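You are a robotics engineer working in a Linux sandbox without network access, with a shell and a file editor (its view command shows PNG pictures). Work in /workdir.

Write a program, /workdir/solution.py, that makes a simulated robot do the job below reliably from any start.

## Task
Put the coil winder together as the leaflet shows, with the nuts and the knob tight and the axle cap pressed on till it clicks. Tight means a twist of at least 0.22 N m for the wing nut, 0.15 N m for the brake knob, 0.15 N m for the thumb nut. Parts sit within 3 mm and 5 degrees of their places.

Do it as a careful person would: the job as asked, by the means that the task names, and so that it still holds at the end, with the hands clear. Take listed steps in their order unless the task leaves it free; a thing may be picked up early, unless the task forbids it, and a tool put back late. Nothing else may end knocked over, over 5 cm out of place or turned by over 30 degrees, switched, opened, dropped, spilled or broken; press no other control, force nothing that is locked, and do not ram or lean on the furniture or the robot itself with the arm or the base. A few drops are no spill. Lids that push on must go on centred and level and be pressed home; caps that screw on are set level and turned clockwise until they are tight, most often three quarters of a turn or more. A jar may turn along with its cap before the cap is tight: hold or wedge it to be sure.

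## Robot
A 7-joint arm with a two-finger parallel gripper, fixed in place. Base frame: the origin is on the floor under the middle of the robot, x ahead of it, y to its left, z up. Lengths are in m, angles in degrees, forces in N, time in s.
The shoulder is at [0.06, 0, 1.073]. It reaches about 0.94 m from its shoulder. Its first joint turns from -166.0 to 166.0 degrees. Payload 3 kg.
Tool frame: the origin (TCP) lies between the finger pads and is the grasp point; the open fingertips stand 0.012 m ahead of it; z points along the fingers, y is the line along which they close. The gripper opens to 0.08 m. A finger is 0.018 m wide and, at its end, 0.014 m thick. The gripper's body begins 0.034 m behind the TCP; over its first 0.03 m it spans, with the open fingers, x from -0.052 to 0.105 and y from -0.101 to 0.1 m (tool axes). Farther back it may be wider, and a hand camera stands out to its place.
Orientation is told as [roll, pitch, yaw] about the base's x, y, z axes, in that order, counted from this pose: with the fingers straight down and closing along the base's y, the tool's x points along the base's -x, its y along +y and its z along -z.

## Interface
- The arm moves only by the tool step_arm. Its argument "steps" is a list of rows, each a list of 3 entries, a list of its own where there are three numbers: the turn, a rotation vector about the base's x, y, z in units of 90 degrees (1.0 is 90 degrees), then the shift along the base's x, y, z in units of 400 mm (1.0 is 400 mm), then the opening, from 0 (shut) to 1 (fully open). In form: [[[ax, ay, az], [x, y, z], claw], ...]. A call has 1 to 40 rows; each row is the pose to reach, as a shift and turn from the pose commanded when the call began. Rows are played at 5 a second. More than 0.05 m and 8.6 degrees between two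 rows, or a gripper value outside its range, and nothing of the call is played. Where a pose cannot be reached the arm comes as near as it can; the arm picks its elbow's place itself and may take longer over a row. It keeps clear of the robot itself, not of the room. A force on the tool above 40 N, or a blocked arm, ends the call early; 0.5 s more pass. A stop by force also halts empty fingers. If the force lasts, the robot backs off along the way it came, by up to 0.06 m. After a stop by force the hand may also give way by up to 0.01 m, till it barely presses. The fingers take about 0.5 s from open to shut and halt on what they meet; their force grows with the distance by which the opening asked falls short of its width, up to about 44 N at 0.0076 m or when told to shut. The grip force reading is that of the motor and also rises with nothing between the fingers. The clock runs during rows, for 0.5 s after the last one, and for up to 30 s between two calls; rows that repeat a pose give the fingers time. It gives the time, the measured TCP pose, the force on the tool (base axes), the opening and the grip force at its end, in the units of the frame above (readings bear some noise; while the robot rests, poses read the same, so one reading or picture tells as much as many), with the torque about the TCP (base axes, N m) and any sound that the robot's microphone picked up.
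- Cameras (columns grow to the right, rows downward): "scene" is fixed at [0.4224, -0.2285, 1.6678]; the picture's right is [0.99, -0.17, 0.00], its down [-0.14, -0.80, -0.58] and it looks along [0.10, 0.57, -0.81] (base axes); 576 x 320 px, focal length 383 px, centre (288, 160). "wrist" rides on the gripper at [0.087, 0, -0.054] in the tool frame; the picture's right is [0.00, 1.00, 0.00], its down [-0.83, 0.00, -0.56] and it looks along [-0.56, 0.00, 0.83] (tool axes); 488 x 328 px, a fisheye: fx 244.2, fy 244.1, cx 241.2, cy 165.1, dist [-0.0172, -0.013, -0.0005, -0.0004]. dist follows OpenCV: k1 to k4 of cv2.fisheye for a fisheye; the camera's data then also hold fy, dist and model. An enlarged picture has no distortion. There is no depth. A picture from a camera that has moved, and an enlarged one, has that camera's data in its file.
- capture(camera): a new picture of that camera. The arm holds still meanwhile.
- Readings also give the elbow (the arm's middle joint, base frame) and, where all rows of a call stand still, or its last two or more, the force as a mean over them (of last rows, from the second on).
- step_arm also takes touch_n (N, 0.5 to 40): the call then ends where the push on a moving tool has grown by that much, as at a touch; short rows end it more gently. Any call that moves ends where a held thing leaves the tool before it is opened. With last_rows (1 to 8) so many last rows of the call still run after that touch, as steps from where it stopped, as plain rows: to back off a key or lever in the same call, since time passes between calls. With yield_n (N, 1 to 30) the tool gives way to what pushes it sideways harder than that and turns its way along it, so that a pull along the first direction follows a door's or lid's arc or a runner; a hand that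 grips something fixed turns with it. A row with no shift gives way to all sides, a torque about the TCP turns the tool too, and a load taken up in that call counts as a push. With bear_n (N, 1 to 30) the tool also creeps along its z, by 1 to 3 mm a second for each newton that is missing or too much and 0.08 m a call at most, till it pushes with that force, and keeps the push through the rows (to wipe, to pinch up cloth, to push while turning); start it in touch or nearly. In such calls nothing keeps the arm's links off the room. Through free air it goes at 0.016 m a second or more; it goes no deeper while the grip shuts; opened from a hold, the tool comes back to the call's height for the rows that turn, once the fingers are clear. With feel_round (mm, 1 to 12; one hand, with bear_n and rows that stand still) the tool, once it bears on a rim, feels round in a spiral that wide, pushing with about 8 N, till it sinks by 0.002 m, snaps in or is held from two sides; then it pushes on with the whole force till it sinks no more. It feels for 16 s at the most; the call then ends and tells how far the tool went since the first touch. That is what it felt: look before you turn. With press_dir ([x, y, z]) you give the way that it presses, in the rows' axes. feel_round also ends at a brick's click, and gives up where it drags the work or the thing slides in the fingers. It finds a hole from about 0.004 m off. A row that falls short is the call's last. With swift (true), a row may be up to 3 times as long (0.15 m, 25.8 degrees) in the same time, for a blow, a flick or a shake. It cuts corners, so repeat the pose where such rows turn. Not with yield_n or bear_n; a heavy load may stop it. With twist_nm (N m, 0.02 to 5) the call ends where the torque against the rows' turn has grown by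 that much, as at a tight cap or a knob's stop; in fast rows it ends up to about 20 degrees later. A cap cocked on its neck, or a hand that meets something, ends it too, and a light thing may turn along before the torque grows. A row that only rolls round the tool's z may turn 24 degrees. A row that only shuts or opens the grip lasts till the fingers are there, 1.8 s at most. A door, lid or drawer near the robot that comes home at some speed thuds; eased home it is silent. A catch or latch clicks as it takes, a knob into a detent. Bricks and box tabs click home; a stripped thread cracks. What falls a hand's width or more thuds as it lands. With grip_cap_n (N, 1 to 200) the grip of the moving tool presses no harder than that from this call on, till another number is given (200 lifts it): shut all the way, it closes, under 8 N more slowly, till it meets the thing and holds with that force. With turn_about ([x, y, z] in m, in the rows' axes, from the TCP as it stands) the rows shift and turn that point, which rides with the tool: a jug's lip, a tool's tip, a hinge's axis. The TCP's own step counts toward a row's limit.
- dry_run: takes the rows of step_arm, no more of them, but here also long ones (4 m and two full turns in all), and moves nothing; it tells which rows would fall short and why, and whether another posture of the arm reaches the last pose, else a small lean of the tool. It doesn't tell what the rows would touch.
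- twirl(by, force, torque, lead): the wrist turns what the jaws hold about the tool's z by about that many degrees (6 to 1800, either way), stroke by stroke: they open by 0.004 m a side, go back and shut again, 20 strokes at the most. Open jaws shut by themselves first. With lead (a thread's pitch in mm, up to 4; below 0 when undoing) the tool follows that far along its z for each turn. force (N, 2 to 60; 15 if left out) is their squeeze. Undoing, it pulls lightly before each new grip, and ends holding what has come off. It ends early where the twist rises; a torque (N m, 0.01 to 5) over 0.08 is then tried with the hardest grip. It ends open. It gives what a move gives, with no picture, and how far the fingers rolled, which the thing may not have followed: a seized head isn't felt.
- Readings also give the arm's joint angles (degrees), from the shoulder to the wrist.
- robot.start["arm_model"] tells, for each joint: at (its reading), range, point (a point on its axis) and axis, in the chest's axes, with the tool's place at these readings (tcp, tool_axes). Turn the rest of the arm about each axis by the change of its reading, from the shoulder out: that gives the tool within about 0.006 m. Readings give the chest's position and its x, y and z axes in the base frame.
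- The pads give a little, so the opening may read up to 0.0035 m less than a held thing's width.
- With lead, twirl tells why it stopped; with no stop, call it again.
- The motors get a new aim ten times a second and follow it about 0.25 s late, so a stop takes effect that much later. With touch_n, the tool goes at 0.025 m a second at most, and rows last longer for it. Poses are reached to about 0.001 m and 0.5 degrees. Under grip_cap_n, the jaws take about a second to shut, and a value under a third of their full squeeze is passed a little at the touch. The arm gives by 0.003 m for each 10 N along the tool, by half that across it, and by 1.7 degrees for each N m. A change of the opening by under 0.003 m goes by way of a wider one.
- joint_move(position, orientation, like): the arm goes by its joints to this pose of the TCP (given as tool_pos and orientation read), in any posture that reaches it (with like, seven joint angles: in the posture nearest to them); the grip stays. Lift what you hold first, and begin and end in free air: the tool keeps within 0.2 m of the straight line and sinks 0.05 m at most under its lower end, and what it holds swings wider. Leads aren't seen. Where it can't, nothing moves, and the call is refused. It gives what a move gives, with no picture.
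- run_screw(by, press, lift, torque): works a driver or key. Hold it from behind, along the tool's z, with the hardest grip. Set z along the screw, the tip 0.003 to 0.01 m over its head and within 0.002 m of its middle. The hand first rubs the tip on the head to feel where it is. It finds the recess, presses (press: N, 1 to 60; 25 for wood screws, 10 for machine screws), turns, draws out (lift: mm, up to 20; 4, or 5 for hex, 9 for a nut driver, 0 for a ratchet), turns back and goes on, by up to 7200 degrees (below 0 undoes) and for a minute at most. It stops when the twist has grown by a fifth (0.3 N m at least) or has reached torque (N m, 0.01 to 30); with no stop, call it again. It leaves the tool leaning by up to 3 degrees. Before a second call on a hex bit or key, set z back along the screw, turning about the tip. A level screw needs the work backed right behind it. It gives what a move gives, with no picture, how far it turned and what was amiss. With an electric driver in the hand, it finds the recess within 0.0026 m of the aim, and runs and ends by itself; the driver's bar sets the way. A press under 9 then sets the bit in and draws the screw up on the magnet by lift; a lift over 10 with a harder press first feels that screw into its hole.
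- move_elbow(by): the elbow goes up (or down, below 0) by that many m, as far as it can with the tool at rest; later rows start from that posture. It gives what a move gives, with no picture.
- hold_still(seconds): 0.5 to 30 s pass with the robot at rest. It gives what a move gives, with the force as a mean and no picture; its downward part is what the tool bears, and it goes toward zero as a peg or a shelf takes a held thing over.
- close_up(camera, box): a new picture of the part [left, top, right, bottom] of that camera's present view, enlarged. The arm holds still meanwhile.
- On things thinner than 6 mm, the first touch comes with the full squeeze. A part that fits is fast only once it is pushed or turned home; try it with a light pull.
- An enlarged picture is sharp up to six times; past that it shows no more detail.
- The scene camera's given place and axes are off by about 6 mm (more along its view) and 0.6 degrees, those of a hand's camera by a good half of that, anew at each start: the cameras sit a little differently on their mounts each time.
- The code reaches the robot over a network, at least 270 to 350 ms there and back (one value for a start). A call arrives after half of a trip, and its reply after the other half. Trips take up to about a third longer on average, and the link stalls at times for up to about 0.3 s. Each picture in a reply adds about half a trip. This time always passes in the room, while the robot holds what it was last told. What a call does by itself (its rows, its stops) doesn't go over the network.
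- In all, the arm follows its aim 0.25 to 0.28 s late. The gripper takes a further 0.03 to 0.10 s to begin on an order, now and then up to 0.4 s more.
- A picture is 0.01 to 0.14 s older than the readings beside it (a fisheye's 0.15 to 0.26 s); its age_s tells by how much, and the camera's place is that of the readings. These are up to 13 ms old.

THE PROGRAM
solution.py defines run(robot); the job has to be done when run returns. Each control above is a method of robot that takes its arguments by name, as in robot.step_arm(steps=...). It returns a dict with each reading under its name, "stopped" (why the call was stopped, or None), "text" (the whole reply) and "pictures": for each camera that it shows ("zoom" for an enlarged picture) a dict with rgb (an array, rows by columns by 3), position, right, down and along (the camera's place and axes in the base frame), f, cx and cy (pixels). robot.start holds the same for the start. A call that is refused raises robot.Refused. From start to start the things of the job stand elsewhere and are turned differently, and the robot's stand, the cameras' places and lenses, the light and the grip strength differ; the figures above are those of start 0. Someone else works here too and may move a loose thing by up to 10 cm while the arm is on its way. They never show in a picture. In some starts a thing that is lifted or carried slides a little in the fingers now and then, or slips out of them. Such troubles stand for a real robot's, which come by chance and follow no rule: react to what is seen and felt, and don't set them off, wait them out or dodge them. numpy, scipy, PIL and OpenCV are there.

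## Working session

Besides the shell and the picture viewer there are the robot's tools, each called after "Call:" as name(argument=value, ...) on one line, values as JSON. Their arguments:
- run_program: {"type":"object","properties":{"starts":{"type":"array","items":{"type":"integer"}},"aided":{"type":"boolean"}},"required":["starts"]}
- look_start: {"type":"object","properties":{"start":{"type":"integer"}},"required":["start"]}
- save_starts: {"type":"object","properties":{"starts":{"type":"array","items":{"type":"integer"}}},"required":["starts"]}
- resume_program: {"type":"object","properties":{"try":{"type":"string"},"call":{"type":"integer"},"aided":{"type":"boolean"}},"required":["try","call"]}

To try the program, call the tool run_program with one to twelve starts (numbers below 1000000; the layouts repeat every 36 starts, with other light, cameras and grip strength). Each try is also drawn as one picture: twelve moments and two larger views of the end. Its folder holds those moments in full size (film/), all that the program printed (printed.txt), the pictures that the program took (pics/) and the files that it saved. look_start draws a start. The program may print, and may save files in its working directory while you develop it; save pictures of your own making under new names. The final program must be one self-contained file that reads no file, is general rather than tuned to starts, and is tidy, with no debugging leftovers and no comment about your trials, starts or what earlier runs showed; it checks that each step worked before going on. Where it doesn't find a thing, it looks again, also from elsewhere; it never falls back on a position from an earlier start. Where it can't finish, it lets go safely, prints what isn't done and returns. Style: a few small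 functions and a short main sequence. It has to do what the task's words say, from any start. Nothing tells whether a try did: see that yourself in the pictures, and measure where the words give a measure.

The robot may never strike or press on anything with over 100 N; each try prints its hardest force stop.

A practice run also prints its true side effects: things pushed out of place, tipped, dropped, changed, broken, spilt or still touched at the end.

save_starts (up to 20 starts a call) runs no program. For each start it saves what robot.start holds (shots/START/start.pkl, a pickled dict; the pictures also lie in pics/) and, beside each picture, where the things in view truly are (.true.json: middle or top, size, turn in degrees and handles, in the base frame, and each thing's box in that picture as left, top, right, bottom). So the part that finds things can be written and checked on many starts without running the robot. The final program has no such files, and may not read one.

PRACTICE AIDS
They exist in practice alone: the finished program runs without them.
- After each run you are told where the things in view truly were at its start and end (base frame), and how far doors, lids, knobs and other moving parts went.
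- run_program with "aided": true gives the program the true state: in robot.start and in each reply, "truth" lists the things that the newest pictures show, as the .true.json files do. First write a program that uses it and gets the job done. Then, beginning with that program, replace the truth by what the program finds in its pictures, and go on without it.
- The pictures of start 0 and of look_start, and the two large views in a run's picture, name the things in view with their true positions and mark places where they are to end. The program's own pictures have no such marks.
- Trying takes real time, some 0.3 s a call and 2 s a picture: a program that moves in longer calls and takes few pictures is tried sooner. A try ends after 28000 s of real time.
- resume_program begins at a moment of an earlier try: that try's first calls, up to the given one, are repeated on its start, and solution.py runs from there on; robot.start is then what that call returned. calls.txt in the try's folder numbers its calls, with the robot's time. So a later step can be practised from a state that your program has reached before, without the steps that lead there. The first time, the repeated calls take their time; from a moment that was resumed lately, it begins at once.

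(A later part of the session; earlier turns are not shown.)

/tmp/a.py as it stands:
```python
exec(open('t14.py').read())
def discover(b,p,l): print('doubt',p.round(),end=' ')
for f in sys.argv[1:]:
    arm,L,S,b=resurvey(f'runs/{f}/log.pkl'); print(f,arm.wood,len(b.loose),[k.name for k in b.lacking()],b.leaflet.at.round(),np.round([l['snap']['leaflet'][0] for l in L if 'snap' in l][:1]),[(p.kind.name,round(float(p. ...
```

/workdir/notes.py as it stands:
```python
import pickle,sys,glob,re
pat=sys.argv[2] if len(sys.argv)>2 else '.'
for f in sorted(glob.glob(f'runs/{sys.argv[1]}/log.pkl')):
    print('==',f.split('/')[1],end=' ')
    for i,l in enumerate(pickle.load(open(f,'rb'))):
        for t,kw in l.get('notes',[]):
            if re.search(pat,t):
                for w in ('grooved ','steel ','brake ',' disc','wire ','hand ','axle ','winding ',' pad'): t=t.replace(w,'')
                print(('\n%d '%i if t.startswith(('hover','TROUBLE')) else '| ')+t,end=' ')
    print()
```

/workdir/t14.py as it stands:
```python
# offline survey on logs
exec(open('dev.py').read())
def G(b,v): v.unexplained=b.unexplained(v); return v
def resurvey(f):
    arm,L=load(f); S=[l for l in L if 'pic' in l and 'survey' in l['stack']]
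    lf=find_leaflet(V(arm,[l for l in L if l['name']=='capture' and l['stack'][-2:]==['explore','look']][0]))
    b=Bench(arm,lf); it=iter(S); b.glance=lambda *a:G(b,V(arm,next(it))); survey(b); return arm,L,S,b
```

Call:
run_program(starts=[36,1,2,4,73,82,14,44], aided=true)

```text
start 36: the program ran to its end; ended at 979 s after 618 calls; force stops 0; side effects: none; picture: runs/027_start36/film.png
truly, at the start (base frame, m): cork disc middle [0.769, 0.192, 0.744], turned -3.0 degrees; wire spool middle [0.2, 0.674, 0.765], turned -158.0 degrees; felt pad middle [0.233, 0.772, 0.744], turned 19.0 degrees; felt pad middle [0.427, 0.325, 0.744], turned -138.0 degrees; steel spring middle [0.492, 0.216, 0.75], turned -8.0 degrees; grooved roller middle [0.31, 0.385, 0.746], turned -55.0 degrees; grooved roller middle [0.467, 0.293, 0.746], turned 13.0 degrees; grooved roller middle [0.233, 0.411, 0.746], turned -159.0 degrees; grooved roller middle [0.661, 0.245, 0.746], turned -80.0 degrees; grooved roller middle [0.546, 0.23, 0.746], turned -166.0 degrees; roller cover middle [0.705, 0.053, 0.744], turned 125.0 degrees; hand wheel middle [0.865, 0.356, 0.762], turned -147.0 degrees; winding mandrel middle [0.306, 0.631, 0.81], turned -11.0 degrees; wing nut middle [0.396, 0.747, 0.75], turned 21.0 degrees; brake knob middle [0.356, 0.426, 0.746], turned -101.0 degrees; thumb nut middle [0.304, 0.521, 0.744], turned -91.0 degrees
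truly, at the end (base frame, m): wire spool middle [0.2, 0.674, 0.765], turned -158.0 degrees; felt pad middle [0.233, 0.772, 0.744], turned 19.0 degrees; felt pad middle [0.427, 0.325, 0.744], turned -138.0 degrees; grooved roller middle [0.31, 0.385, 0.746], turned -55.0 degrees; grooved roller middle [0.467, 0.293, 0.746], turned 13.0 degrees; grooved roller middle [0.233, 0.411, 0.746], turned -159.0 degrees; grooved roller middle [0.546, 0.23, 0.746], turned -166.0 degrees; roller cover middle [0.516, 0.442, 0.773], turned 135.0 degrees; hand wheel middle [0.865, 0.356, 0.762], turned -147.0 degrees; winding mandrel middle [0.588, 0.376, 0.82], turned -3.0 degrees; wing nut middle [0.396, 0.747, 0.75], turned 21.0 degrees; brake knob middle [0.356, 0.426, 0.746], turned -101.0 degrees; thumb nut middle [0.289, 0.486, 0.744], turned -71.0 degrees; thumb nut middle [0.343, 0.295, 0.744], turned -11.0 degrees; axle cap middle [0.244, 0.581, 0.747], turned 104.0 degrees; coil winder leaflet middle [0.725, 0.624, 0.873], turned -50.0 degrees
The thumb nut: there is no room for the hand at its place.
The thumb nut: there is no room for the hand at its place.
The thumb nut: there is no room for the hand at its place.
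The thumb nut: there is no room for the hand at its place.
The thumb nut: there is no room for the hand at its place.
The thumb nut: there is no room for the hand at its place.
The thumb nut: there is no room for the hand at its place.
The thumb nut: there is no room for the hand at its place.
The thumb nut: it slipped out of the fingers.
## calls 619 sim 978.1 real 1333

start 1: the program ran to its end; ended at 1214 s after 721 calls; force stops 0; side effects: none; picture: runs/027_start1/film.png
truly, at the start (base frame, m): cork disc middle [0.718, 0.002, 0.744], turned 173.0 degrees; wire spool middle [0.326, 0.693, 0.765], turned 109.0 degrees; felt pad middle [0.063, 0.446, 0.744], turned 89.0 degrees; felt pad middle [0.43, 0.141, 0.744], turned 4.0 degrees; steel spring middle [0.065, 0.518, 0.75], turned 54.0 degrees; grooved roller middle [0.514, 0.419, 0.746], turned -145.0 degrees; grooved roller middle [0.528, -0.018, 0.746], turned -168.0 degrees; grooved roller middle [0.805, 0.304, 0.746], turned -159.0 degrees; grooved roller middle [0.304, 0.295, 0.746], turned 100.0 degrees; grooved roller middle [0.243, 0.317, 0.746], turned 49.0 degrees; roller cover middle [0.664, 0.141, 0.744], turned 96.0 degrees; hand wheel middle [0.796, 0.071, 0.762], turned 89.0 degrees; winding mandrel middle [0.146, 0.55, 0.81], turned -34.0 degrees; wing nut middle [0.121, 0.42, 0.75], turned 92.0 degrees; brake knob middle [0.376, 0.632, 0.746], turned -71.0 degrees; thumb nut middle [0.21, 0.382, 0.744], turned -3.0 degrees
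truly, at the end (base frame, m): 
The brake knob: there is no room for the hand at its place.
The brake knob: there is no room for the hand at its place.
The brake knob: there is no room for the hand at its place.
While putting it down: it slipped out of the fingers.
The brake knob: there is no room for the hand at its place.
The brake knob: there is no room for the hand at its place.
The brake knob: there is no room for the hand at its place.
The brake knob: there is no room for the hand at its place.
The brake knob: there is no room for the hand at its place.
The brake knob: its thread does not catch this way up.
## calls 722 sim 1213.1 real 1443

start 2: the program ran to its end; ended at 2943 s after 1401 calls; force stops 1, the hardest at 40 N; side effects: none; picture: runs/027_start2/film.png
truly, at the start (base frame, m): cork disc middle [0.507, 0.14, 0.744], turned -23.0 degrees; wire spool middle [0.023, 0.636, 0.765], turned -148.0 degrees; felt pad middle [0.222, 0.392, 0.744], turned -126.0 degrees; felt pad middle [0.357, 0.18, 0.744], turned 77.0 degrees; steel spring middle [0.157, 0.38, 0.75], turned 83.0 degrees; grooved roller middle [0.33, 0.335, 0.746], turned 167.0 degrees; grooved roller middle [0.593, 0.145, 0.746], turned 167.0 degrees; grooved roller middle [0.278, 0.279, 0.746], turned -74.0 degrees; grooved roller middle [0.387, 0.3, 0.746], turned -12.0 degrees; grooved roller middle [0.255, 0.429, 0.746], turned 157.0 degrees; roller cover middle [0.636, 0.329, 0.744], turned -126.0 degrees; hand wheel middle [0.523, 0.276, 0.762], turned 162.0 degrees; winding mandrel middle [0.15, 0.825, 0.81], turned -62.0 degrees; wing nut middle [0.173, 0.508, 0.75], turned 102.0 degrees; brake knob middle [0.123, 0.478, 0.746], turned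 98.0 degrees; thumb nut middle [0.2, 0.444, 0.744], turned 20.0 degrees
truly, at the end (base frame, m): cork disc middle [0.507, 0.14, 0.744], turned -23.0 degrees; wire spool middle [0.023, 0.636, 0.765], turned -148.0 degrees; felt pad middle [0.221, 0.385, 0.744], turned -126.0 degrees; felt pad middle [0.357, 0.18, 0.744], turned 77.0 degrees; steel spring middle [0.157, 0.38, 0.75], turned 83.0 degrees; grooved roller middle [0.322, 0.33, 0.746], turned 158.0 degrees; grooved roller middle [0.593, 0.145, 0.746], turned 167.0 degrees; grooved roller middle [0.278, 0.279, 0.746], turned -74.0 degrees; grooved roller middle [0.391, 0.298, 0.746], turned -8.0 degrees; grooved roller middle [0.254, 0.428, 0.746], turned 157.0 degrees; roller cover middle [0.634, 0.319, 0.744], turned -122.0 degrees; hand wheel middle [0.45, 0.401, 0.798], turned -44.0 degrees; winding mandrel middle [0.371, 0.463, 0.764], turned 141.0 degrees; wing nut middle [0.173, 0.508, 0.75], turned 102.0 degrees; brake knob middle [0.123, 0.478, 0.746], turned 98.0 degrees; thumb nut middle [0.2, 0.444, 0.744], turned 19.0 degrees
y.
The winding mandrel: it cannot be gripped squarely.
The winding mandrel: it does not sit in its place.
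Traceback (most recent call last):
  File "solution.py", line 1546, in _job
    if kind is MANDREL: carry_out(bench,step); note('DONE',kind.name)
                        ~~~~~~~~~^^^^^^^^^^^^
  File "solution.py", line 1421, in carry_out
    if fetch(bench, step):
       ~~~~~^^^^^^^^^^^^^
  File "solution.py", line 1211, in fetch
    grasp = plan_grasp(bench, part)
  File "solution.py", line 1069, in plan_grasp
    for pose in good_poses(bench, poses, hold.width + slack, 2.5):
                ~~~~~~~~~~^^^^^^^^^^^^^^^^^^^^^^^^^^^^^^^^^^^^^^^
  File "solution.py", line 1054, in good_poses
    if any(arm.can_follow(stops[1:] + [pose]) for stops in arm.routes(pose, pose.at[2] + 70)):
       ~~~^^^^^^^^^^^^^^^^^^^^^^^^^^^^^^^^^^^^^^^^^^^^^^^^^^^^^^^^^^^^^^^^^^^^^^^^^^^^^^^^^^^
  File "solution.py", line 1054, in <genexpr>
    if any(arm.can_follow(stops[1:] + [pose]) for stops in arm.routes(pose, pose.at[2] + 70)):
           ~~~~~~~~~~~~~~^^^^^^^^^^^^^^^^^^^^
  File "solution.py", line 197, in can_follow
    return "would fall short" not in self.robot.dry_run(steps=self.rows(poses))["text"]
                                     ~~~~~~~~~~~~~~~~~~^^^^^^^^^^^^^^^^^^^^^^^^
  File "solution.py", line 1481, in call
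    assert _tm.time()-s.t0<4200,'too long'
           ^^^^^^^^^^^^^^^^^^^^
AssertionError: too long

During handling of the above exception, another exception occurred:

Traceback (most recent call last):
  File "solution.py", line 1488, in run
    try: _job(REC)
         ~~~~^^^^^
  File "solution.py", line 1550, in _job
    note('TROUBLE FAIL',name,_tb.format_exc()[-200:]); free_hand(bench)
                                                       ~~~~~~~~~^^^^^^^
  File "solution.py", line 1414, in free_hand
    let_go(arm, 25)
    ~~~~~~^^^^^^^^^
  File "solution.py", line 1127, in let_go
    arm.fingers(arm.opening + 8)
    ~~~~~~~~~~~^^^^^^^^^^^^^^^^^
  File "solution.py", line 229, in fingers
    self.play([self.aim] * 2, grip_cap_n=force)
    ~~~~~~~~~^^^^^^^^^^^^^^^^^^^^^^^^^^^^^^^^^^
  File "solution.py", line 203, in play
    self.reading = self.robot.step_arm(steps=self.rows(batch), **options)
                   ~~~~~~~~~~~~~~~~~~~^^^^^^^^^^^^^^^^^^^^^^^^^^^^^^^^^^^
  File "solution.py", line 1481, in call
    assert _tm.time()-s.t0<4200,'too long'
           ^^^^^^^^^^^^^^^^^^^^
AssertionError: too long

## calls 1398 sim 2942.1 real 4272

start 4: the program ran to its end; ended at 685 s after 370 calls; force stops 1, the hardest at 40 N; side effects: none; picture: runs/027_start4/film.png
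truly, at the start (base frame, m): cork disc middle [0.777, -0.267, 0.744], turned 117.0 degrees; wire spool middle [0.408, 0.043, 0.765], turned 149.0 degrees; felt pad middle [0.673, 0.029, 0.744], turned -115.0 degrees; felt pad middle [0.472, -0.267, 0.744], turned 116.0 degrees; steel spring middle [0.684, 0.173, 0.75], turned 115.0 degrees; grooved roller middle [0.542, -0.19, 0.746], turned -64.0 degrees; grooved roller middle [0.476, 0.088, 0.746], turned -174.0 degrees; grooved roller middle [0.372, -0.064, 0.746], turned 104.0 degrees; grooved roller middle [0.678, -0.194, 0.746], turned 53.0 degrees; grooved roller middle [0.343, 0.369, 0.746], turned 164.0 degrees; roller cover middle [0.423, -0.356, 0.744], turned -34.0 degrees; hand wheel middle [0.443, -0.165, 0.762], turned -38.0 degrees; winding mandrel middle [0.551, 0.3, 0.81], turned -94.0 degrees; wing nut middle [0.393, 0.171, 0.75], turned 166.0 degrees; brake knob middle [0.552, 0.42, 0.746], turned 16.0 degrees; thumb nut middle [0.369, 0.285, 0.744], turned -114.0 degrees
truly, at the end (base frame, m): cork disc middle [0.777, -0.267, 0.744], turned 117.0 degrees; felt pad middle [0.673, 0.029, 0.744], turned -115.0 degrees; steel spring middle [0.684, 0.173, 0.75], turned 115.0 degrees; grooved roller middle [0.542, -0.19, 0.746], turned -64.0 degrees; grooved roller middle [0.476, 0.088, 0.746], turned -174.0 degrees; grooved roller middle [0.372, -0.064, 0.746], turned 104.0 degrees; grooved roller middle [0.678, -0.194, 0.746], turned 53.0 degrees; grooved roller middle [0.343, 0.369, 0.746], turned 164.0 degrees; roller cover middle [0.423, -0.356, 0.744], turned -34.0 degrees; winding mandrel middle [0.582, -0.05, 0.82], turned 29.0 degrees; wing nut middle [0.393, 0.171, 0.75], turned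 166.0 degrees; brake knob middle [0.552, 0.42, 0.746], turned 16.0 degrees; thumb nut middle [0.369, 0.285, 0.744], turned -114.0 degrees; thumb nut middle [0.541, -0.294, 0.744], turned 42.0 degrees; axle cap middle [0.484, 0.194, 0.747], turned -3.0 degrees; coil winder leaflet middle [0.845, 0.119, 0.873], turned -93.0 degrees
## calls 371 sim 684.6 real 1017

start 73: the program ran to its end; ended at 1295 s after 666 calls; force stops 0; side effects: none; picture: runs/027_start73/film.png
truly, at the start (base frame, m): cork disc middle [0.718, 0.002, 0.744], turned 173.0 degrees; wire spool middle [0.326, 0.693, 0.765], turned 109.0 degrees; felt pad middle [0.063, 0.446, 0.744], turned 89.0 degrees; felt pad middle [0.43, 0.141, 0.744], turned 4.0 degrees; steel spring middle [0.065, 0.518, 0.75], turned 54.0 degrees; grooved roller middle [0.514, 0.419, 0.746], turned -145.0 degrees; grooved roller middle [0.528, -0.018, 0.746], turned -168.0 degrees; grooved roller middle [0.805, 0.304, 0.746], turned -159.0 degrees; grooved roller middle [0.304, 0.295, 0.746], turned 100.0 degrees; grooved roller middle [0.243, 0.317, 0.746], turned 49.0 degrees; roller cover middle [0.664, 0.141, 0.744], turned 96.0 degrees; hand wheel middle [0.796, 0.071, 0.762], turned 89.0 degrees; winding mandrel middle [0.146, 0.55, 0.81], turned -34.0 degrees; wing nut middle [0.121, 0.42, 0.75], turned 92.0 degrees; brake knob middle [0.376, 0.632, 0.746], turned -71.0 degrees; thumb nut middle [0.21, 0.382, 0.744], turned -3.0 degrees
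truly, at the end (base frame, m): cork disc middle [0.261, 0.613, 0.744], turned 18.0 degrees; wire spool middle [0.326, 0.693, 0.765], turned 109.0 degrees; felt pad middle [0.063, 0.446, 0.744], turned 89.0 degrees; felt pad middle [0.429, 0.14, 0.744], turned 4.0 degrees; steel spring middle [0.065, 0.518, 0.75], turned 54.0 degrees; grooved roller middle [0.514, 0.419, 0.746], turned -145.0 degrees; grooved roller middle [0.528, -0.018, 0.746], turned -168.0 degrees; grooved roller middle [0.304, 0.295, 0.746], turned 100.0 degrees; grooved roller middle [0.243, 0.317, 0.746], turned 49.0 degrees; roller cover middle [0.595, 0.154, 0.744], turned 120.0 degrees; hand wheel middle [0.796, 0.071, 0.762], turned 89.0 degrees; winding mandrel middle [0.146, 0.55, 0.81], turned -34.0 degrees; wing nut middle [0.594, 0.04, 0.75], turned 75.0 degrees; brake knob middle [0.376, 0.632, 0.746], turned -71.0 degrees; thumb nut middle [0.21, 0.382, 0.744], turned -3.0 degrees; thumb nut middle [0.367, 0.271, 0.744], turned -142.0 degrees
## calls 667 sim 1294.7 real 2010

start 82: the program ran to its end; ended at 1420 s after 814 calls; force stops 1, the hardest at 43 N; side effects: none; picture: runs/027_start82/film.png
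truly, at the start (base frame, m): cork disc middle [0.216, -0.622, 0.744], turned 15.0 degrees; wire spool middle [0.689, 0.011, 0.765], turned -93.0 degrees; felt pad middle [0.397, -0.157, 0.744], turned -71.0 degrees; felt pad middle [0.298, -0.552, 0.744], turned 169.0 degrees; steel spring middle [0.28, -0.267, 0.75], turned 35.0 degrees; grooved roller middle [0.536, -0.158, 0.746], turned 51.0 degrees; grooved roller middle [0.433, -0.097, 0.746], turned -104.0 degrees; grooved roller middle [0.233, -0.272, 0.746], turned -119.0 degrees; grooved roller middle [0.256, -0.213, 0.746], turned 67.0 degrees; grooved roller middle [0.314, -0.229, 0.746], turned -82.0 degrees; roller cover middle [0.085, -0.44, 0.744], turned -101.0 degrees; hand wheel middle [0.207, -0.371, 0.762], turned 19.0 degrees; winding mandrel middle [0.732, -0.153, 0.81], turned -131.0 degrees; wing nut middle [0.511, 0.021, 0.75], turned -65.0 degrees; brake knob middle [0.599, -0.145, 0.746], turned 171.0 degrees; thumb nut middle [0.641, -0.238, 0.744], turned 29.0 degrees
truly, at the end (base frame, m): cork disc middle [0.216, -0.622, 0.744], turned 15.0 degrees; wire spool middle [0.689, 0.011, 0.765], turned -93.0 degrees; felt pad middle [0.397, -0.157, 0.744], turned -71.0 degrees; felt pad middle [0.298, -0.552, 0.744], turned 169.0 degrees; grooved roller middle [0.536, -0.158, 0.746], turned 51.0 degrees; grooved roller middle [0.433, -0.097, 0.746], turned -104.0 degrees; grooved roller middle [0.233, -0.272, 0.746], turned -119.0 degrees; grooved roller middle [0.256, -0.213, 0.746], turned 67.0 degrees; grooved roller middle [0.314, -0.229, 0.746], turned -82.0 degrees; roller cover middle [0.069, -0.437, 0.744], turned 44.0 degrees; hand wheel middle [0.514, -0.078, 0.762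], turned 165.0 degrees; winding mandrel middle [0.416, -0.431, 0.759], turned 160.0 degrees; brake knob middle [0.599, -0.145, 0.746], turned 171.0 degrees; thumb nut middle [0.641, -0.238, 0.744], turned 29.0 degrees; thumb nut middle [0.256, -0.319, 0.744], turned -165.0 degrees; axle cap middle [0.785, -0.19, 0.747], turned 4.0 degrees
The winding mandrel: the fingers did not get hold of it.
The winding mandrel: it does not go on.
While putting it down: there is no room to put it down.
The winding mandrel: it does not sit in its place.
The winding mandrel: it slipped out of the fingers.
The winding mandrel: it slipped out of the fingers.
The winding mandrel: it slipped out of the fingers.
The winding mandrel: the arm did not get through: out of reach.
The winding mandrel: the arm did not get through: out of reach.
The winding mandrel: the arm did not get through: out of reach.
## calls 815 sim 1420.0 real 2099

start 14: the program ran to its end; ended at 1378 s after 948 calls; force stops 0; side effects: none; picture: runs/027_start14/film.png
truly, at the start (base frame, m): cork disc middle [0.617, 0.145, 0.744], turned -67.0 degrees; wire spool middle [0.053, 0.706, 0.765], turned 27.0 degrees; felt pad middle [0.208, 0.471, 0.744], turned -72.0 degrees; felt pad middle [0.658, 0.338, 0.744], turned -142.0 degrees; steel spring middle [0.268, 0.772, 0.75], turned -20.0 degrees; grooved roller middle [0.196, 0.569, 0.746], turned -153.0 degrees; grooved roller middle [0.148, 0.384, 0.746], turned 2.0 degrees; grooved roller middle [0.616, 0.266, 0.746], turned 49.0 degrees; grooved roller middle [0.595, 0.053, 0.746], turned -170.0 degrees; grooved roller middle [0.396, 0.587, 0.746], turned -20.0 degrees; roller cover middle [0.478, 0.151, 0.744], turned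 153.0 degrees; hand wheel middle [0.417, 0.213, 0.762], turned 46.0 degrees; winding mandrel middle [0.171, 0.669, 0.81], turned -76.0 degrees; wing nut middle [0.165, 0.441, 0.75], turned -63.0 degrees; brake knob middle [0.259, 0.341, 0.746], turned 154.0 degrees; thumb nut middle [0.249, 0.615, 0.744], turned 170.0 degrees
truly, at the end (base frame, m): cork disc middle [0.617, 0.145, 0.744], turned -67.0 degrees; wire spool middle [0.053, 0.706, 0.765], turned 27.0 degrees; felt pad middle [0.358, 0.459, 0.768], turned -103.0 degrees; grooved roller middle [0.428, 0.404, 0.762], turned -152.0 degrees; grooved roller middle [0.424, 0.379, 0.762], turned -68.0 degrees; roller cover middle [0.41, 0.408, 0.773], turned 135.0 degrees; hand wheel middle [0.417, 0.213, 0.762], turned 46.0 degrees; winding mandrel middle [0.171, 0.669, 0.81], turned -76.0 degrees; wing nut middle [0.165, 0.441, 0.75], turned -63.0 degrees; brake knob middle [0.629, 0.244, 0.746], turned 165.0 degrees; thumb nut middle [0.434, 0.431, 0.782], turned -49.0 degrees; thumb nut middle [0.386, 0.383, 0.782], turned -171.0 degrees; coil winder leaflet middle [0.564, 0.616, 0.873], turned -45.0 degrees; enamel mug middle [1.022, 0.286, 0.78], turned 95.0 degrees
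The brake knob: there is no room for the hand at its place.
The brake knob: there is no room for the hand at its place.
The brake knob: there is no room for the hand at its place.
The brake knob: there is no room for the hand at its place.
The brake knob: there is no room for the hand at its place.
The brake knob: there is no room for the hand at its place.
The brake knob: there is no room for the hand at its place.
The brake knob: there is no room for the hand at its place.
The brake knob: there is no room for the hand at its place.
Stopped: the brake knob could not be fitted. Not done: brake knob, cork disc, wire spool, wing nut, hand wheel, axle cap, winding mandrel.
## calls 949 sim 1378.2 real 1479

start 44: the program ran to its end; ended at 1851 s after 1229 calls; force stops 1, the hardest at 40 N; side effects: none; picture: runs/027_start44/film.png
truly, at the start (base frame, m): cork disc middle [0.677, 0.062, 0.744], turned 97.0 degrees; wire spool middle [0.261, 0.627, 0.765], turned -105.0 degrees; felt pad middle [0.132, 0.527, 0.744], turned -86.0 degrees; felt pad middle [0.666, 0.302, 0.744], turned 34.0 degrees; steel spring middle [0.115, 0.642, 0.75], turned 15.0 degrees; grooved roller middle [0.178, 0.487, 0.746], turned -155.0 degrees; grooved roller middle [0.193, 0.368, 0.746], turned -95.0 degrees; grooved roller middle [0.63, 0.129, 0.746], turned 157.0 degrees; grooved roller middle [0.432, 0.294, 0.746], turned -74.0 degrees; grooved roller middle [0.379, 0.238, 0.746], turned -22.0 degrees; roller cover middle [0.577, 0.23, 0.744], turned 131.0 degrees; hand wheel middle [0.362, 0.393, 0.762], turned -135.0 degrees; winding mandrel middle [0.184, 0.571, 0.81], turned -51.0 degrees; wing nut middle [0.105, 0.583, 0.75], turned 53.0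 degrees; brake knob middle [0.273, 0.404, 0.746], turned -45.0 degrees; thumb nut middle [0.074, 0.741, 0.744], turned 122.0 degrees
truly, at the end (base frame, m): wire spool middle [0.357, 0.548, 0.789], turned -115.0 degrees; felt pad middle [0.393, 0.495, 0.768], turned -66.0 degrees; felt pad middle [0.393, 0.495, 0.76], turned 94.0 degrees; steel spring middle [0.393, 0.495, 0.782], turned -115.0 degrees; grooved roller middle [0.417, 0.457, 0.762], turned 106.0 degrees; grooved roller middle [0.459, 0.414, 0.762], turned -60.0 degrees; roller cover middle [0.445, 0.443, 0.773], turned 135.0 degrees; hand wheel middle [0.362, 0.393, 0.762], turned -135.0 degrees; winding mandrel middle [0.184, 0.571, 0.81], turned -51.0 degrees; wing nut middle [0.46, 0.23, 0.75], turned 59.0 degrees; brake knob middle [0.393, 0.495, 0.798], turned -94.0 degrees; thumb nut middle [0.47, 0.467, 0.782], turned -81.0 degrees; thumb nut middle [0.421, 0.419, 0.782], turned 86.0 degrees; axle cap middle [0.399, 0.703, 0.747], turned 1.0 degrees; coil winder leaflet middle [0.682, 0.584, 0.873], turned -59.0 degrees
The grooved roller: the fingers did not get hold of it.
The thumb nut: there is no room for the hand at its place.
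The thumb nut: it has slid in the fingers.
The brake knob: there is no room for the hand at its place.
The brake knob: there is no room for the hand at its place.
The brake knob: there is no room for the hand at its place.
The brake knob: there is no room for the hand at its place.
The brake knob: there is no room for the hand at its place.
The brake knob: there is no room for the hand at its place.
The wing nut: there is no room for the hand at its place.
The wing nut: there is no room for the hand at its place.
The wing nut: there is no room for the hand at its place.
The wing nut: there is no room for the hand at its place.
The wing nut: there is no room for the hand at its place.
The wing nut: there is no room for the hand at its place.
The wing nut: it slipped out of the fingers.
The wing nut: there is no room for the hand at its place.
The wing nut: there is no room for the hand at its place.
Stopped: the wing nut could not be fitted. Not done: wing nut, hand wheel, axle cap, winding mandrel.
## calls 1230 sim 1850.6 real 2046
```

```bash
cd /workdir; ls; wc -l src/*.py; python3 notes.py '027_start14' 'DRY|TROUBLE' | head -50
```

```text
c1.py
c2.py
data
dev.py
dump.py
ed.py
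geo.py
heard.py
lg.py
mk.sh
mont.py
notes.py
old
pics
res.py
runs
shots
show.py
solution.py
src
st.py
start0
t1.py
t10.py
t11.py
t12.py
t13.py
t14.py
t2.py
t3.py
t4.py
t5.py
t6.py
t7.py
t8.py
t9.py
v
xlib.py
xp.py
  275 src/a.py
  429 src/b.py
  249 src/c.py
  512 src/d.py
   47 src/rec.py
 1512 total
== 027_start14 | DRY no [-74.3 1. 66.5] 467.05 0.0 139.99 
742 TROUBLE knob there is no room for the at its place [ -59.5 -154.3 39.7] | DRY no [-74.2 0.2 67.4] 467.05 0.1 139.98 
766 TROUBLE knob there is no room for the at its place [ -60.7 -151.3 40. ] | DRY no [-74.1 -0.4 67. ] 467.05 0.1 139.99 
790 TROUBLE knob there is no room for the at its place [ -0.5 -151.1 39.6] | DRY no [-74.4 0.8 67.9] 467.05 0.2 139.98 
815 TROUBLE knob there is no room for the at its place [ 219.3 -200.6 39.1] | DRY no [-74.3 0.8 66.3] 467.05 0.2 139.99 
840 TROUBLE knob there is no room for the at its place [ 278.7 -200.1 40. ] | DRY no [-74.5 1. 67. ] 467.05 0.0 139.97 
864 TROUBLE knob there is no room for the at its place [ 279. -139.4 40.3] | DRY no [-74.4 1.1 66.6] 467.05 0.1 139.98 
888 TROUBLE knob there is no room for the at its place [ 339. -141. 39.5] | DRY no [-74.4 0.7 67.4] 467.05 0.1 139.98 
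912 TROUBLE knob there is no room for the at its place [ 339.1 -199.5 40.7] | DRY no [-74.2 -0.4 67.5] 467.05 0.1 139.98 
937 TROUBLE knob there is no room for the at its place [239. -89.7 39.6] 
```

```bash
cd /workdir; cat src/a.py
```

```text
"""Puts the coil winder together.

Lengths are in mm and angles in degrees. Once the winder's plate is found, places are given in
its frame: the origin lies on the table between the cover studs, x runs along the plate toward
the hand wheel, y points away from the robot and z up.
"""
from dataclasses import dataclass, replace
from functools import cached_property
from itertools import chain, islice, product

import cv2
import numpy as np
from scipy.optimize import least_squares
from scipy.spatial.transform import Rotation

UP = np.array([0.0, 0.0, 1.0])
SHOULDER = np.array([60.0, 0.0, 1073.0])
TABLE_HEIGHT = 740.0
FINGERTIP = 12.4
FINGERS_DOWN = np.diag([-1.0, 1.0, -1.0])
ROLL_RANGE = 150
CAMERA_AT = np.array([87.0, 0.0, -54.0])
CAMERA_AXES = np.array([[0, 1, 0], [-0.8269, 0, -0.5623], [-0.5623, 0, 0.8269]]).T
PLATE_TOP = 16.0
PLATE_MIDDLE = np.array([-1.0, 4.0, 0.0])
PLATE_SIZE = (354.0, 120.0)


class Trouble(Exception):
    """A step has not worked."""


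class Missing(Exception):
    """Something that the job needs cannot be found."""


def spin(axis, degrees):
    return Rotation.from_euler(axis, degrees, degrees=True).as_matrix()


def toward(degrees):
    """Level unit vectors that point in the given directions."""
    angle = np.radians(degrees)
    return np.stack([np.cos(angle), np.sin(angle), 0 * angle], -1)


def direction(vector):
    return np.degrees(np.arctan2(vector[1], vector[0]))


def spread(vector):
    return np.hypot(vector[..., 0], vector[..., 1])


def at_height(point, z):
    return np.array([point[0], point[1], z], float)


def grid(middle, half_x, half_y, step):
    x, y = np.meshgrid(*(step * np.arange(-(half // step), half // step + 1) for half in (half_x, half_y)))
    return middle + np.dstack([x, y, 0 * x])


@dataclass(eq=False)
class Pose:
    """A pose of the tool: the camera's side of the hand faces heading, tilt raises that side and bank rocks it."""
    at: np.ndarray
    heading: float
    tilt: float = 0.0
    bank: float = 0.0

    @cached_property
    def axes(self):
        return spin("ZYX", (self.heading, -self.tilt, 180 + self.bank))

    def raised(self, by):
        return replace(self, at=self.at + by * UP)

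    def level(self, z):
        return replace(self, at=at_height(self.at, z))


class View:
    """A picture with the place and the axes of its camera, and the hue that the table has in it."""

    def __init__(self, picture, at, axes, wood=None):
        self.picture, self.rgb, self.wood = picture, picture["rgb"], wood
        self.focal, self.centre = picture["f"], np.array([picture["cx"], picture["cy"]]) - 0.5
        self.fisheye = picture["dist"] if picture.get("model") == "fisheye" else None
        self.at, self.axes = at, axes
        self.fields, self.unexplained = {}, None

    def project(self, points):
        ray = (points - self.at) @ self.axes
        if self.fisheye is None:
            scale = 1 / np.maximum(ray[..., 2], 1e-3)
        else:
            angle = np.minimum(np.arctan2(spread(ray), ray[..., 2]), 1.5)
            scale = angle * np.polyval([*self.fisheye[::-1], 1], angle ** 2) / (spread(ray) + 1e-9)
        return ray[..., :2] * scale[..., None] * self.focal + self.centre

    def sample(self, image, points):
        """The image's values at a two-dimensional array of points; zero outside the picture."""
        return cv2.remap(image, self.project(points).astype(np.float32), None, cv2.INTER_LINEAR)

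    def edges(self, blur):
        """Edges as vectors of twice their angle, each near unit length at its crest."""
        if blur not in self.fields:
            image = cv2.GaussianBlur(np.log(self.rgb.astype(np.float32) + 25), (0, 0), blur)
            gx, gy = (cv2.Scharr(image, -1, *order) * blur / 32 for order in ((1, 0), (0, 1)))
            near = cv2.getStructuringElement(cv2.MORPH_ELLIPSE, (2 * int(2 * blur + 0.5) + 1,) * 2)
            strength = cv2.dilate((gx * gx + gy * gy).sum(2), near) + 0.05 ** 2
            self.fields[blur] = np.dstack([(gy * gy - gx * gx).sum(2), -2 * (gx * gy).sum(2)]) / strength[..., None]
        return self.fields[blur]


class Arm:
    """The robot, addressed in the work frame."""

    def __init__(self, robot):
        self.robot = robot
        self.lens = robot.capture(camera="wrist")["pictures"]["wrist"]
        self.origin, self.frame = TABLE_HEIGHT * UP, np.eye(3)
        self.mount_at, self.mount_axes = CAMERA_AT, CAMERA_AXES
        self.reading = robot.hold_still(seconds=0.5)
        self.aim_at, self.aim_axes, self.aim_opening = self.at, self.axes, 80.0
        self.adrift = True
        self.held = self.wood = None

    @property
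    def at(self):
        return self.to_work(1000 * np.array(self.reading["tool_pos"]))

    @property
    def axes(self):
        return self.frame.T @ spin("xyz", self.reading["orientation"]) @ FINGERS_DOWN

    @property
    def aim(self):
        heading, dip, bank = Rotation.from_matrix(self.aim_axes * [1, -1, -1]).as_euler("ZYX", degrees=True)
        return Pose(self.aim_at, heading, -dip, bank)

    @property
    def opening(self):
        return 1000 * self.reading["opening"]

    @property
    def shoulder(self):
        return self.to_work(SHOULDER)

    def to_work(self, point):
        return (point - self.origin) @ self.frame

    def move_frame(self, origin, yaw):
        """Takes the given place and turn as the new work frame."""
        turn = spin("z", yaw)
        self.aim_at, self.aim_axes = (self.aim_at - origin) @ turn, turn.T @ self.aim_axes
        self.origin, self.frame = self.origin + self.frame @ origin, self.frame @ turn

    def bearing(self, point):
        return direction(point - self.shoulder)

    def roll(self, pose):
        """How far the wrist is rolled from the middle of its range."""
        return (pose.heading - self.bearing(pose.at) - 45) % 360 - 180

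    def reaches(self, pose, leeway=0):
        along = pose.axes[:, 2]
        wrist = pose.at - 207 * along - self.shoulder
        stretch = np.hypot(np.linalg.norm(wrist - along * (wrist @ along)) - 88, wrist @ along)
        return 205 - leeway < stretch < 712 + leeway / 2 and abs(self.roll(pose)) <= ROLL_RANGE + leeway

    def drawn_in(self, pose):
        """The pose brought to the strip in front of the plate's middle, where the hand can turn freely."""
        at = np.clip(pose.at, [-np.inf, -100, 0], [np.inf, -10, np.inf])
        return replace(pose, at=at - max(spread(at - self.shoulder) - 620, 0) * toward(self.bearing(at)))

    def path(self, start, end, pace=40.0):
        """Poses along a straight line, with the wrist rolling within its range."""
        swing = (self.bearing(end.at) - self.bearing(start.at) + 180) % 360 - 180
        angles = np.array([start.heading, start.tilt, start.bank])
        turn = np.array([self.roll(end) - self.roll(start) + swing, end.tilt - start.tilt, end.bank - start.bank])
        count = int(max(np.linalg.norm(end.at - start.at) / pace, np.linalg.norm(turn) / 7.5)) + 1
        return [Pose(start.at + share * (end.at - start.at), *(angles + share * turn)) for share in np.arange(1, count + 1) / count]

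    def routes(self, goal, z):
        """The stops of two ways to the goal at a height: straight, and by the strip in front of the plate."""
        start = self.aim
        return [[stop.level(z) for stop in (start, *detour, goal)] for detour in ([], [self.drawn_in(start), self.drawn_in(goal)])]

    def rows(self, poses):
        return [[list(self.frame @ Rotation.from_matrix(pose.axes @ self.aim_axes.T).as_rotvec() / (np.pi / 2)),
                 list(self.frame @ (pose.at - self.aim_at) / 400), min(1.0, self.aim_opening / 80)] for pose in poses]

    def can_follow(self, stops):
        poses = [pose for leg in zip([self.aim, *stops], stops) for pose in self.path(*leg)[::-5][::-1]]
        return "would fall short" not in self.robot.dry_run(steps=self.rows(poses))["text"]

    def play(self, poses, **options):
        """Goes through the poses, one a row; tells whether it came to their end."""
        for first in range(0, len(poses), 40):
            batch, start = poses[first:first + 40], self.aim_at
            self.reading = self.robot.step_arm(steps=self.rows(batch), **options)
            self.aim_at, self.aim_axes = batch[-1].at, batch[-1].axes
            reason = self.reading["stopped"] or ""
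            dropped = "left the tool" in reason or self.held and self.opening < 2
            if "row's line" in reason and not dropped:
                line = self.aim_at - start
                self.aim_at, self.adrift = start + line * ((self.at - start) @ line) / max(line @ line, 1e-9), True
                return False
            if reason or dropped or "out of reach" in self.reading["text"] or "bear_n" in options:
                self.aim_at, self.aim_axes, self.adrift = self.at, self.axes, True
                if dropped:
                    raise Trouble("it slipped out of the fingers")
                return False
        return True

    def move(self, pose, pace=40.0):
        if not self.play(self.path(self.aim, pose, pace)):
            raise Trouble(f"the arm did not get through: {self.reading['stopped'] or 'out of reach'}")

    def feel(self, pose, pace, force=5):
        """Moves till the pose is reached or something is touched; gives the way that is left."""
        self.play(self.path(self.aim, pose, pace) + [pose], touch_n=force)
        return np.linalg.norm(self.aim_at - pose.at)

    def fingers(self, opening, force=200):
        self.aim_opening = opening
        self.play([self.aim] * 2, grip_cap_n=force)

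    def anchor(self):
        """Sets the robot's own aim anew after a stop, and swings a strayed elbow back upright."""
        aim = self.aim
        position = (self.origin + self.frame @ aim.at) / 1000
        turn = Rotation.from_matrix(self.frame @ aim.axes @ FINGERS_DOWN).as_euler("xyz", degrees=True)
        swing = self.reading["joint angles"][2]
        for back in [swing / 4] * 3 if abs(swing) > 60 else [0] * self.adrift:
            like = self.reading["joint angles"] + back * np.array([1.0, 0, -1, 0, 0, 0, 0])
            try:
                self.reading = self.robot.joint_move(position=list(position), orientation=list(turn), like=list(like))
            except self.robot.Refused:
                return
            self.aim_axes, self.adrift = aim.axes, False

    def settle(self):
        self.reading = self.robot.hold_still(seconds=0.5)

    def view(self, picture):
        return View(picture, self.at + self.axes @ self.mount_at, self.axes @ self.mount_axes, self.wood)

    def look(self, point=None, width=None):
        """A picture from the resting hand: the whole view, or about width across around the point."""
        self.settle()
        if point is None:
            return self.view(self.robot.capture(camera="wrist")["pictures"]["wrist"])
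        whole = self.view(self.lens)
        size = np.array(whole.rgb.shape[1::-1])
        half = np.clip(whole.focal * np.arctan(width / 2 / np.linalg.norm(point - whole.at)), 36, 150)
        middle = np.clip(whole.project(point), half, size - half)
        box = [int(round(edge)) for edge in (*(middle - half), *(middle + half))]
        return self.view(self.robot.close_up(camera="wrist", box=box)["pictures"]["zoom"])

    def scene(self):
        picture = self.robot.capture(camera="scene")["pictures"]["scene"]
        axes = np.array([picture["right"], picture["down"], picture["along"]]).T
        return View(picture, self.to_work(1000 * np.array(picture["position"])), self.frame.T @ axes)

    def outlook(self, point, aside=0):
        """The pose from which the camera looks outward and down at the point, shifted aside if asked."""
        outward, distance, height = self.bearing(point), spread(point - self.shoulder), 380
        stand = np.clip(distance - (60 if aside else 150), 300, 640)
        tilt = np.clip(22 - np.degrees(np.arctan2(distance - stand, height)), -20, 30)
        eye = self.shoulder + stand * toward(outward + np.degrees(aside / stand))
        pose = Pose(at_height(eye, height), outward + 180, tilt)
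        return replace(pose, at=pose.at - pose.axes @ CAMERA_AT)
```

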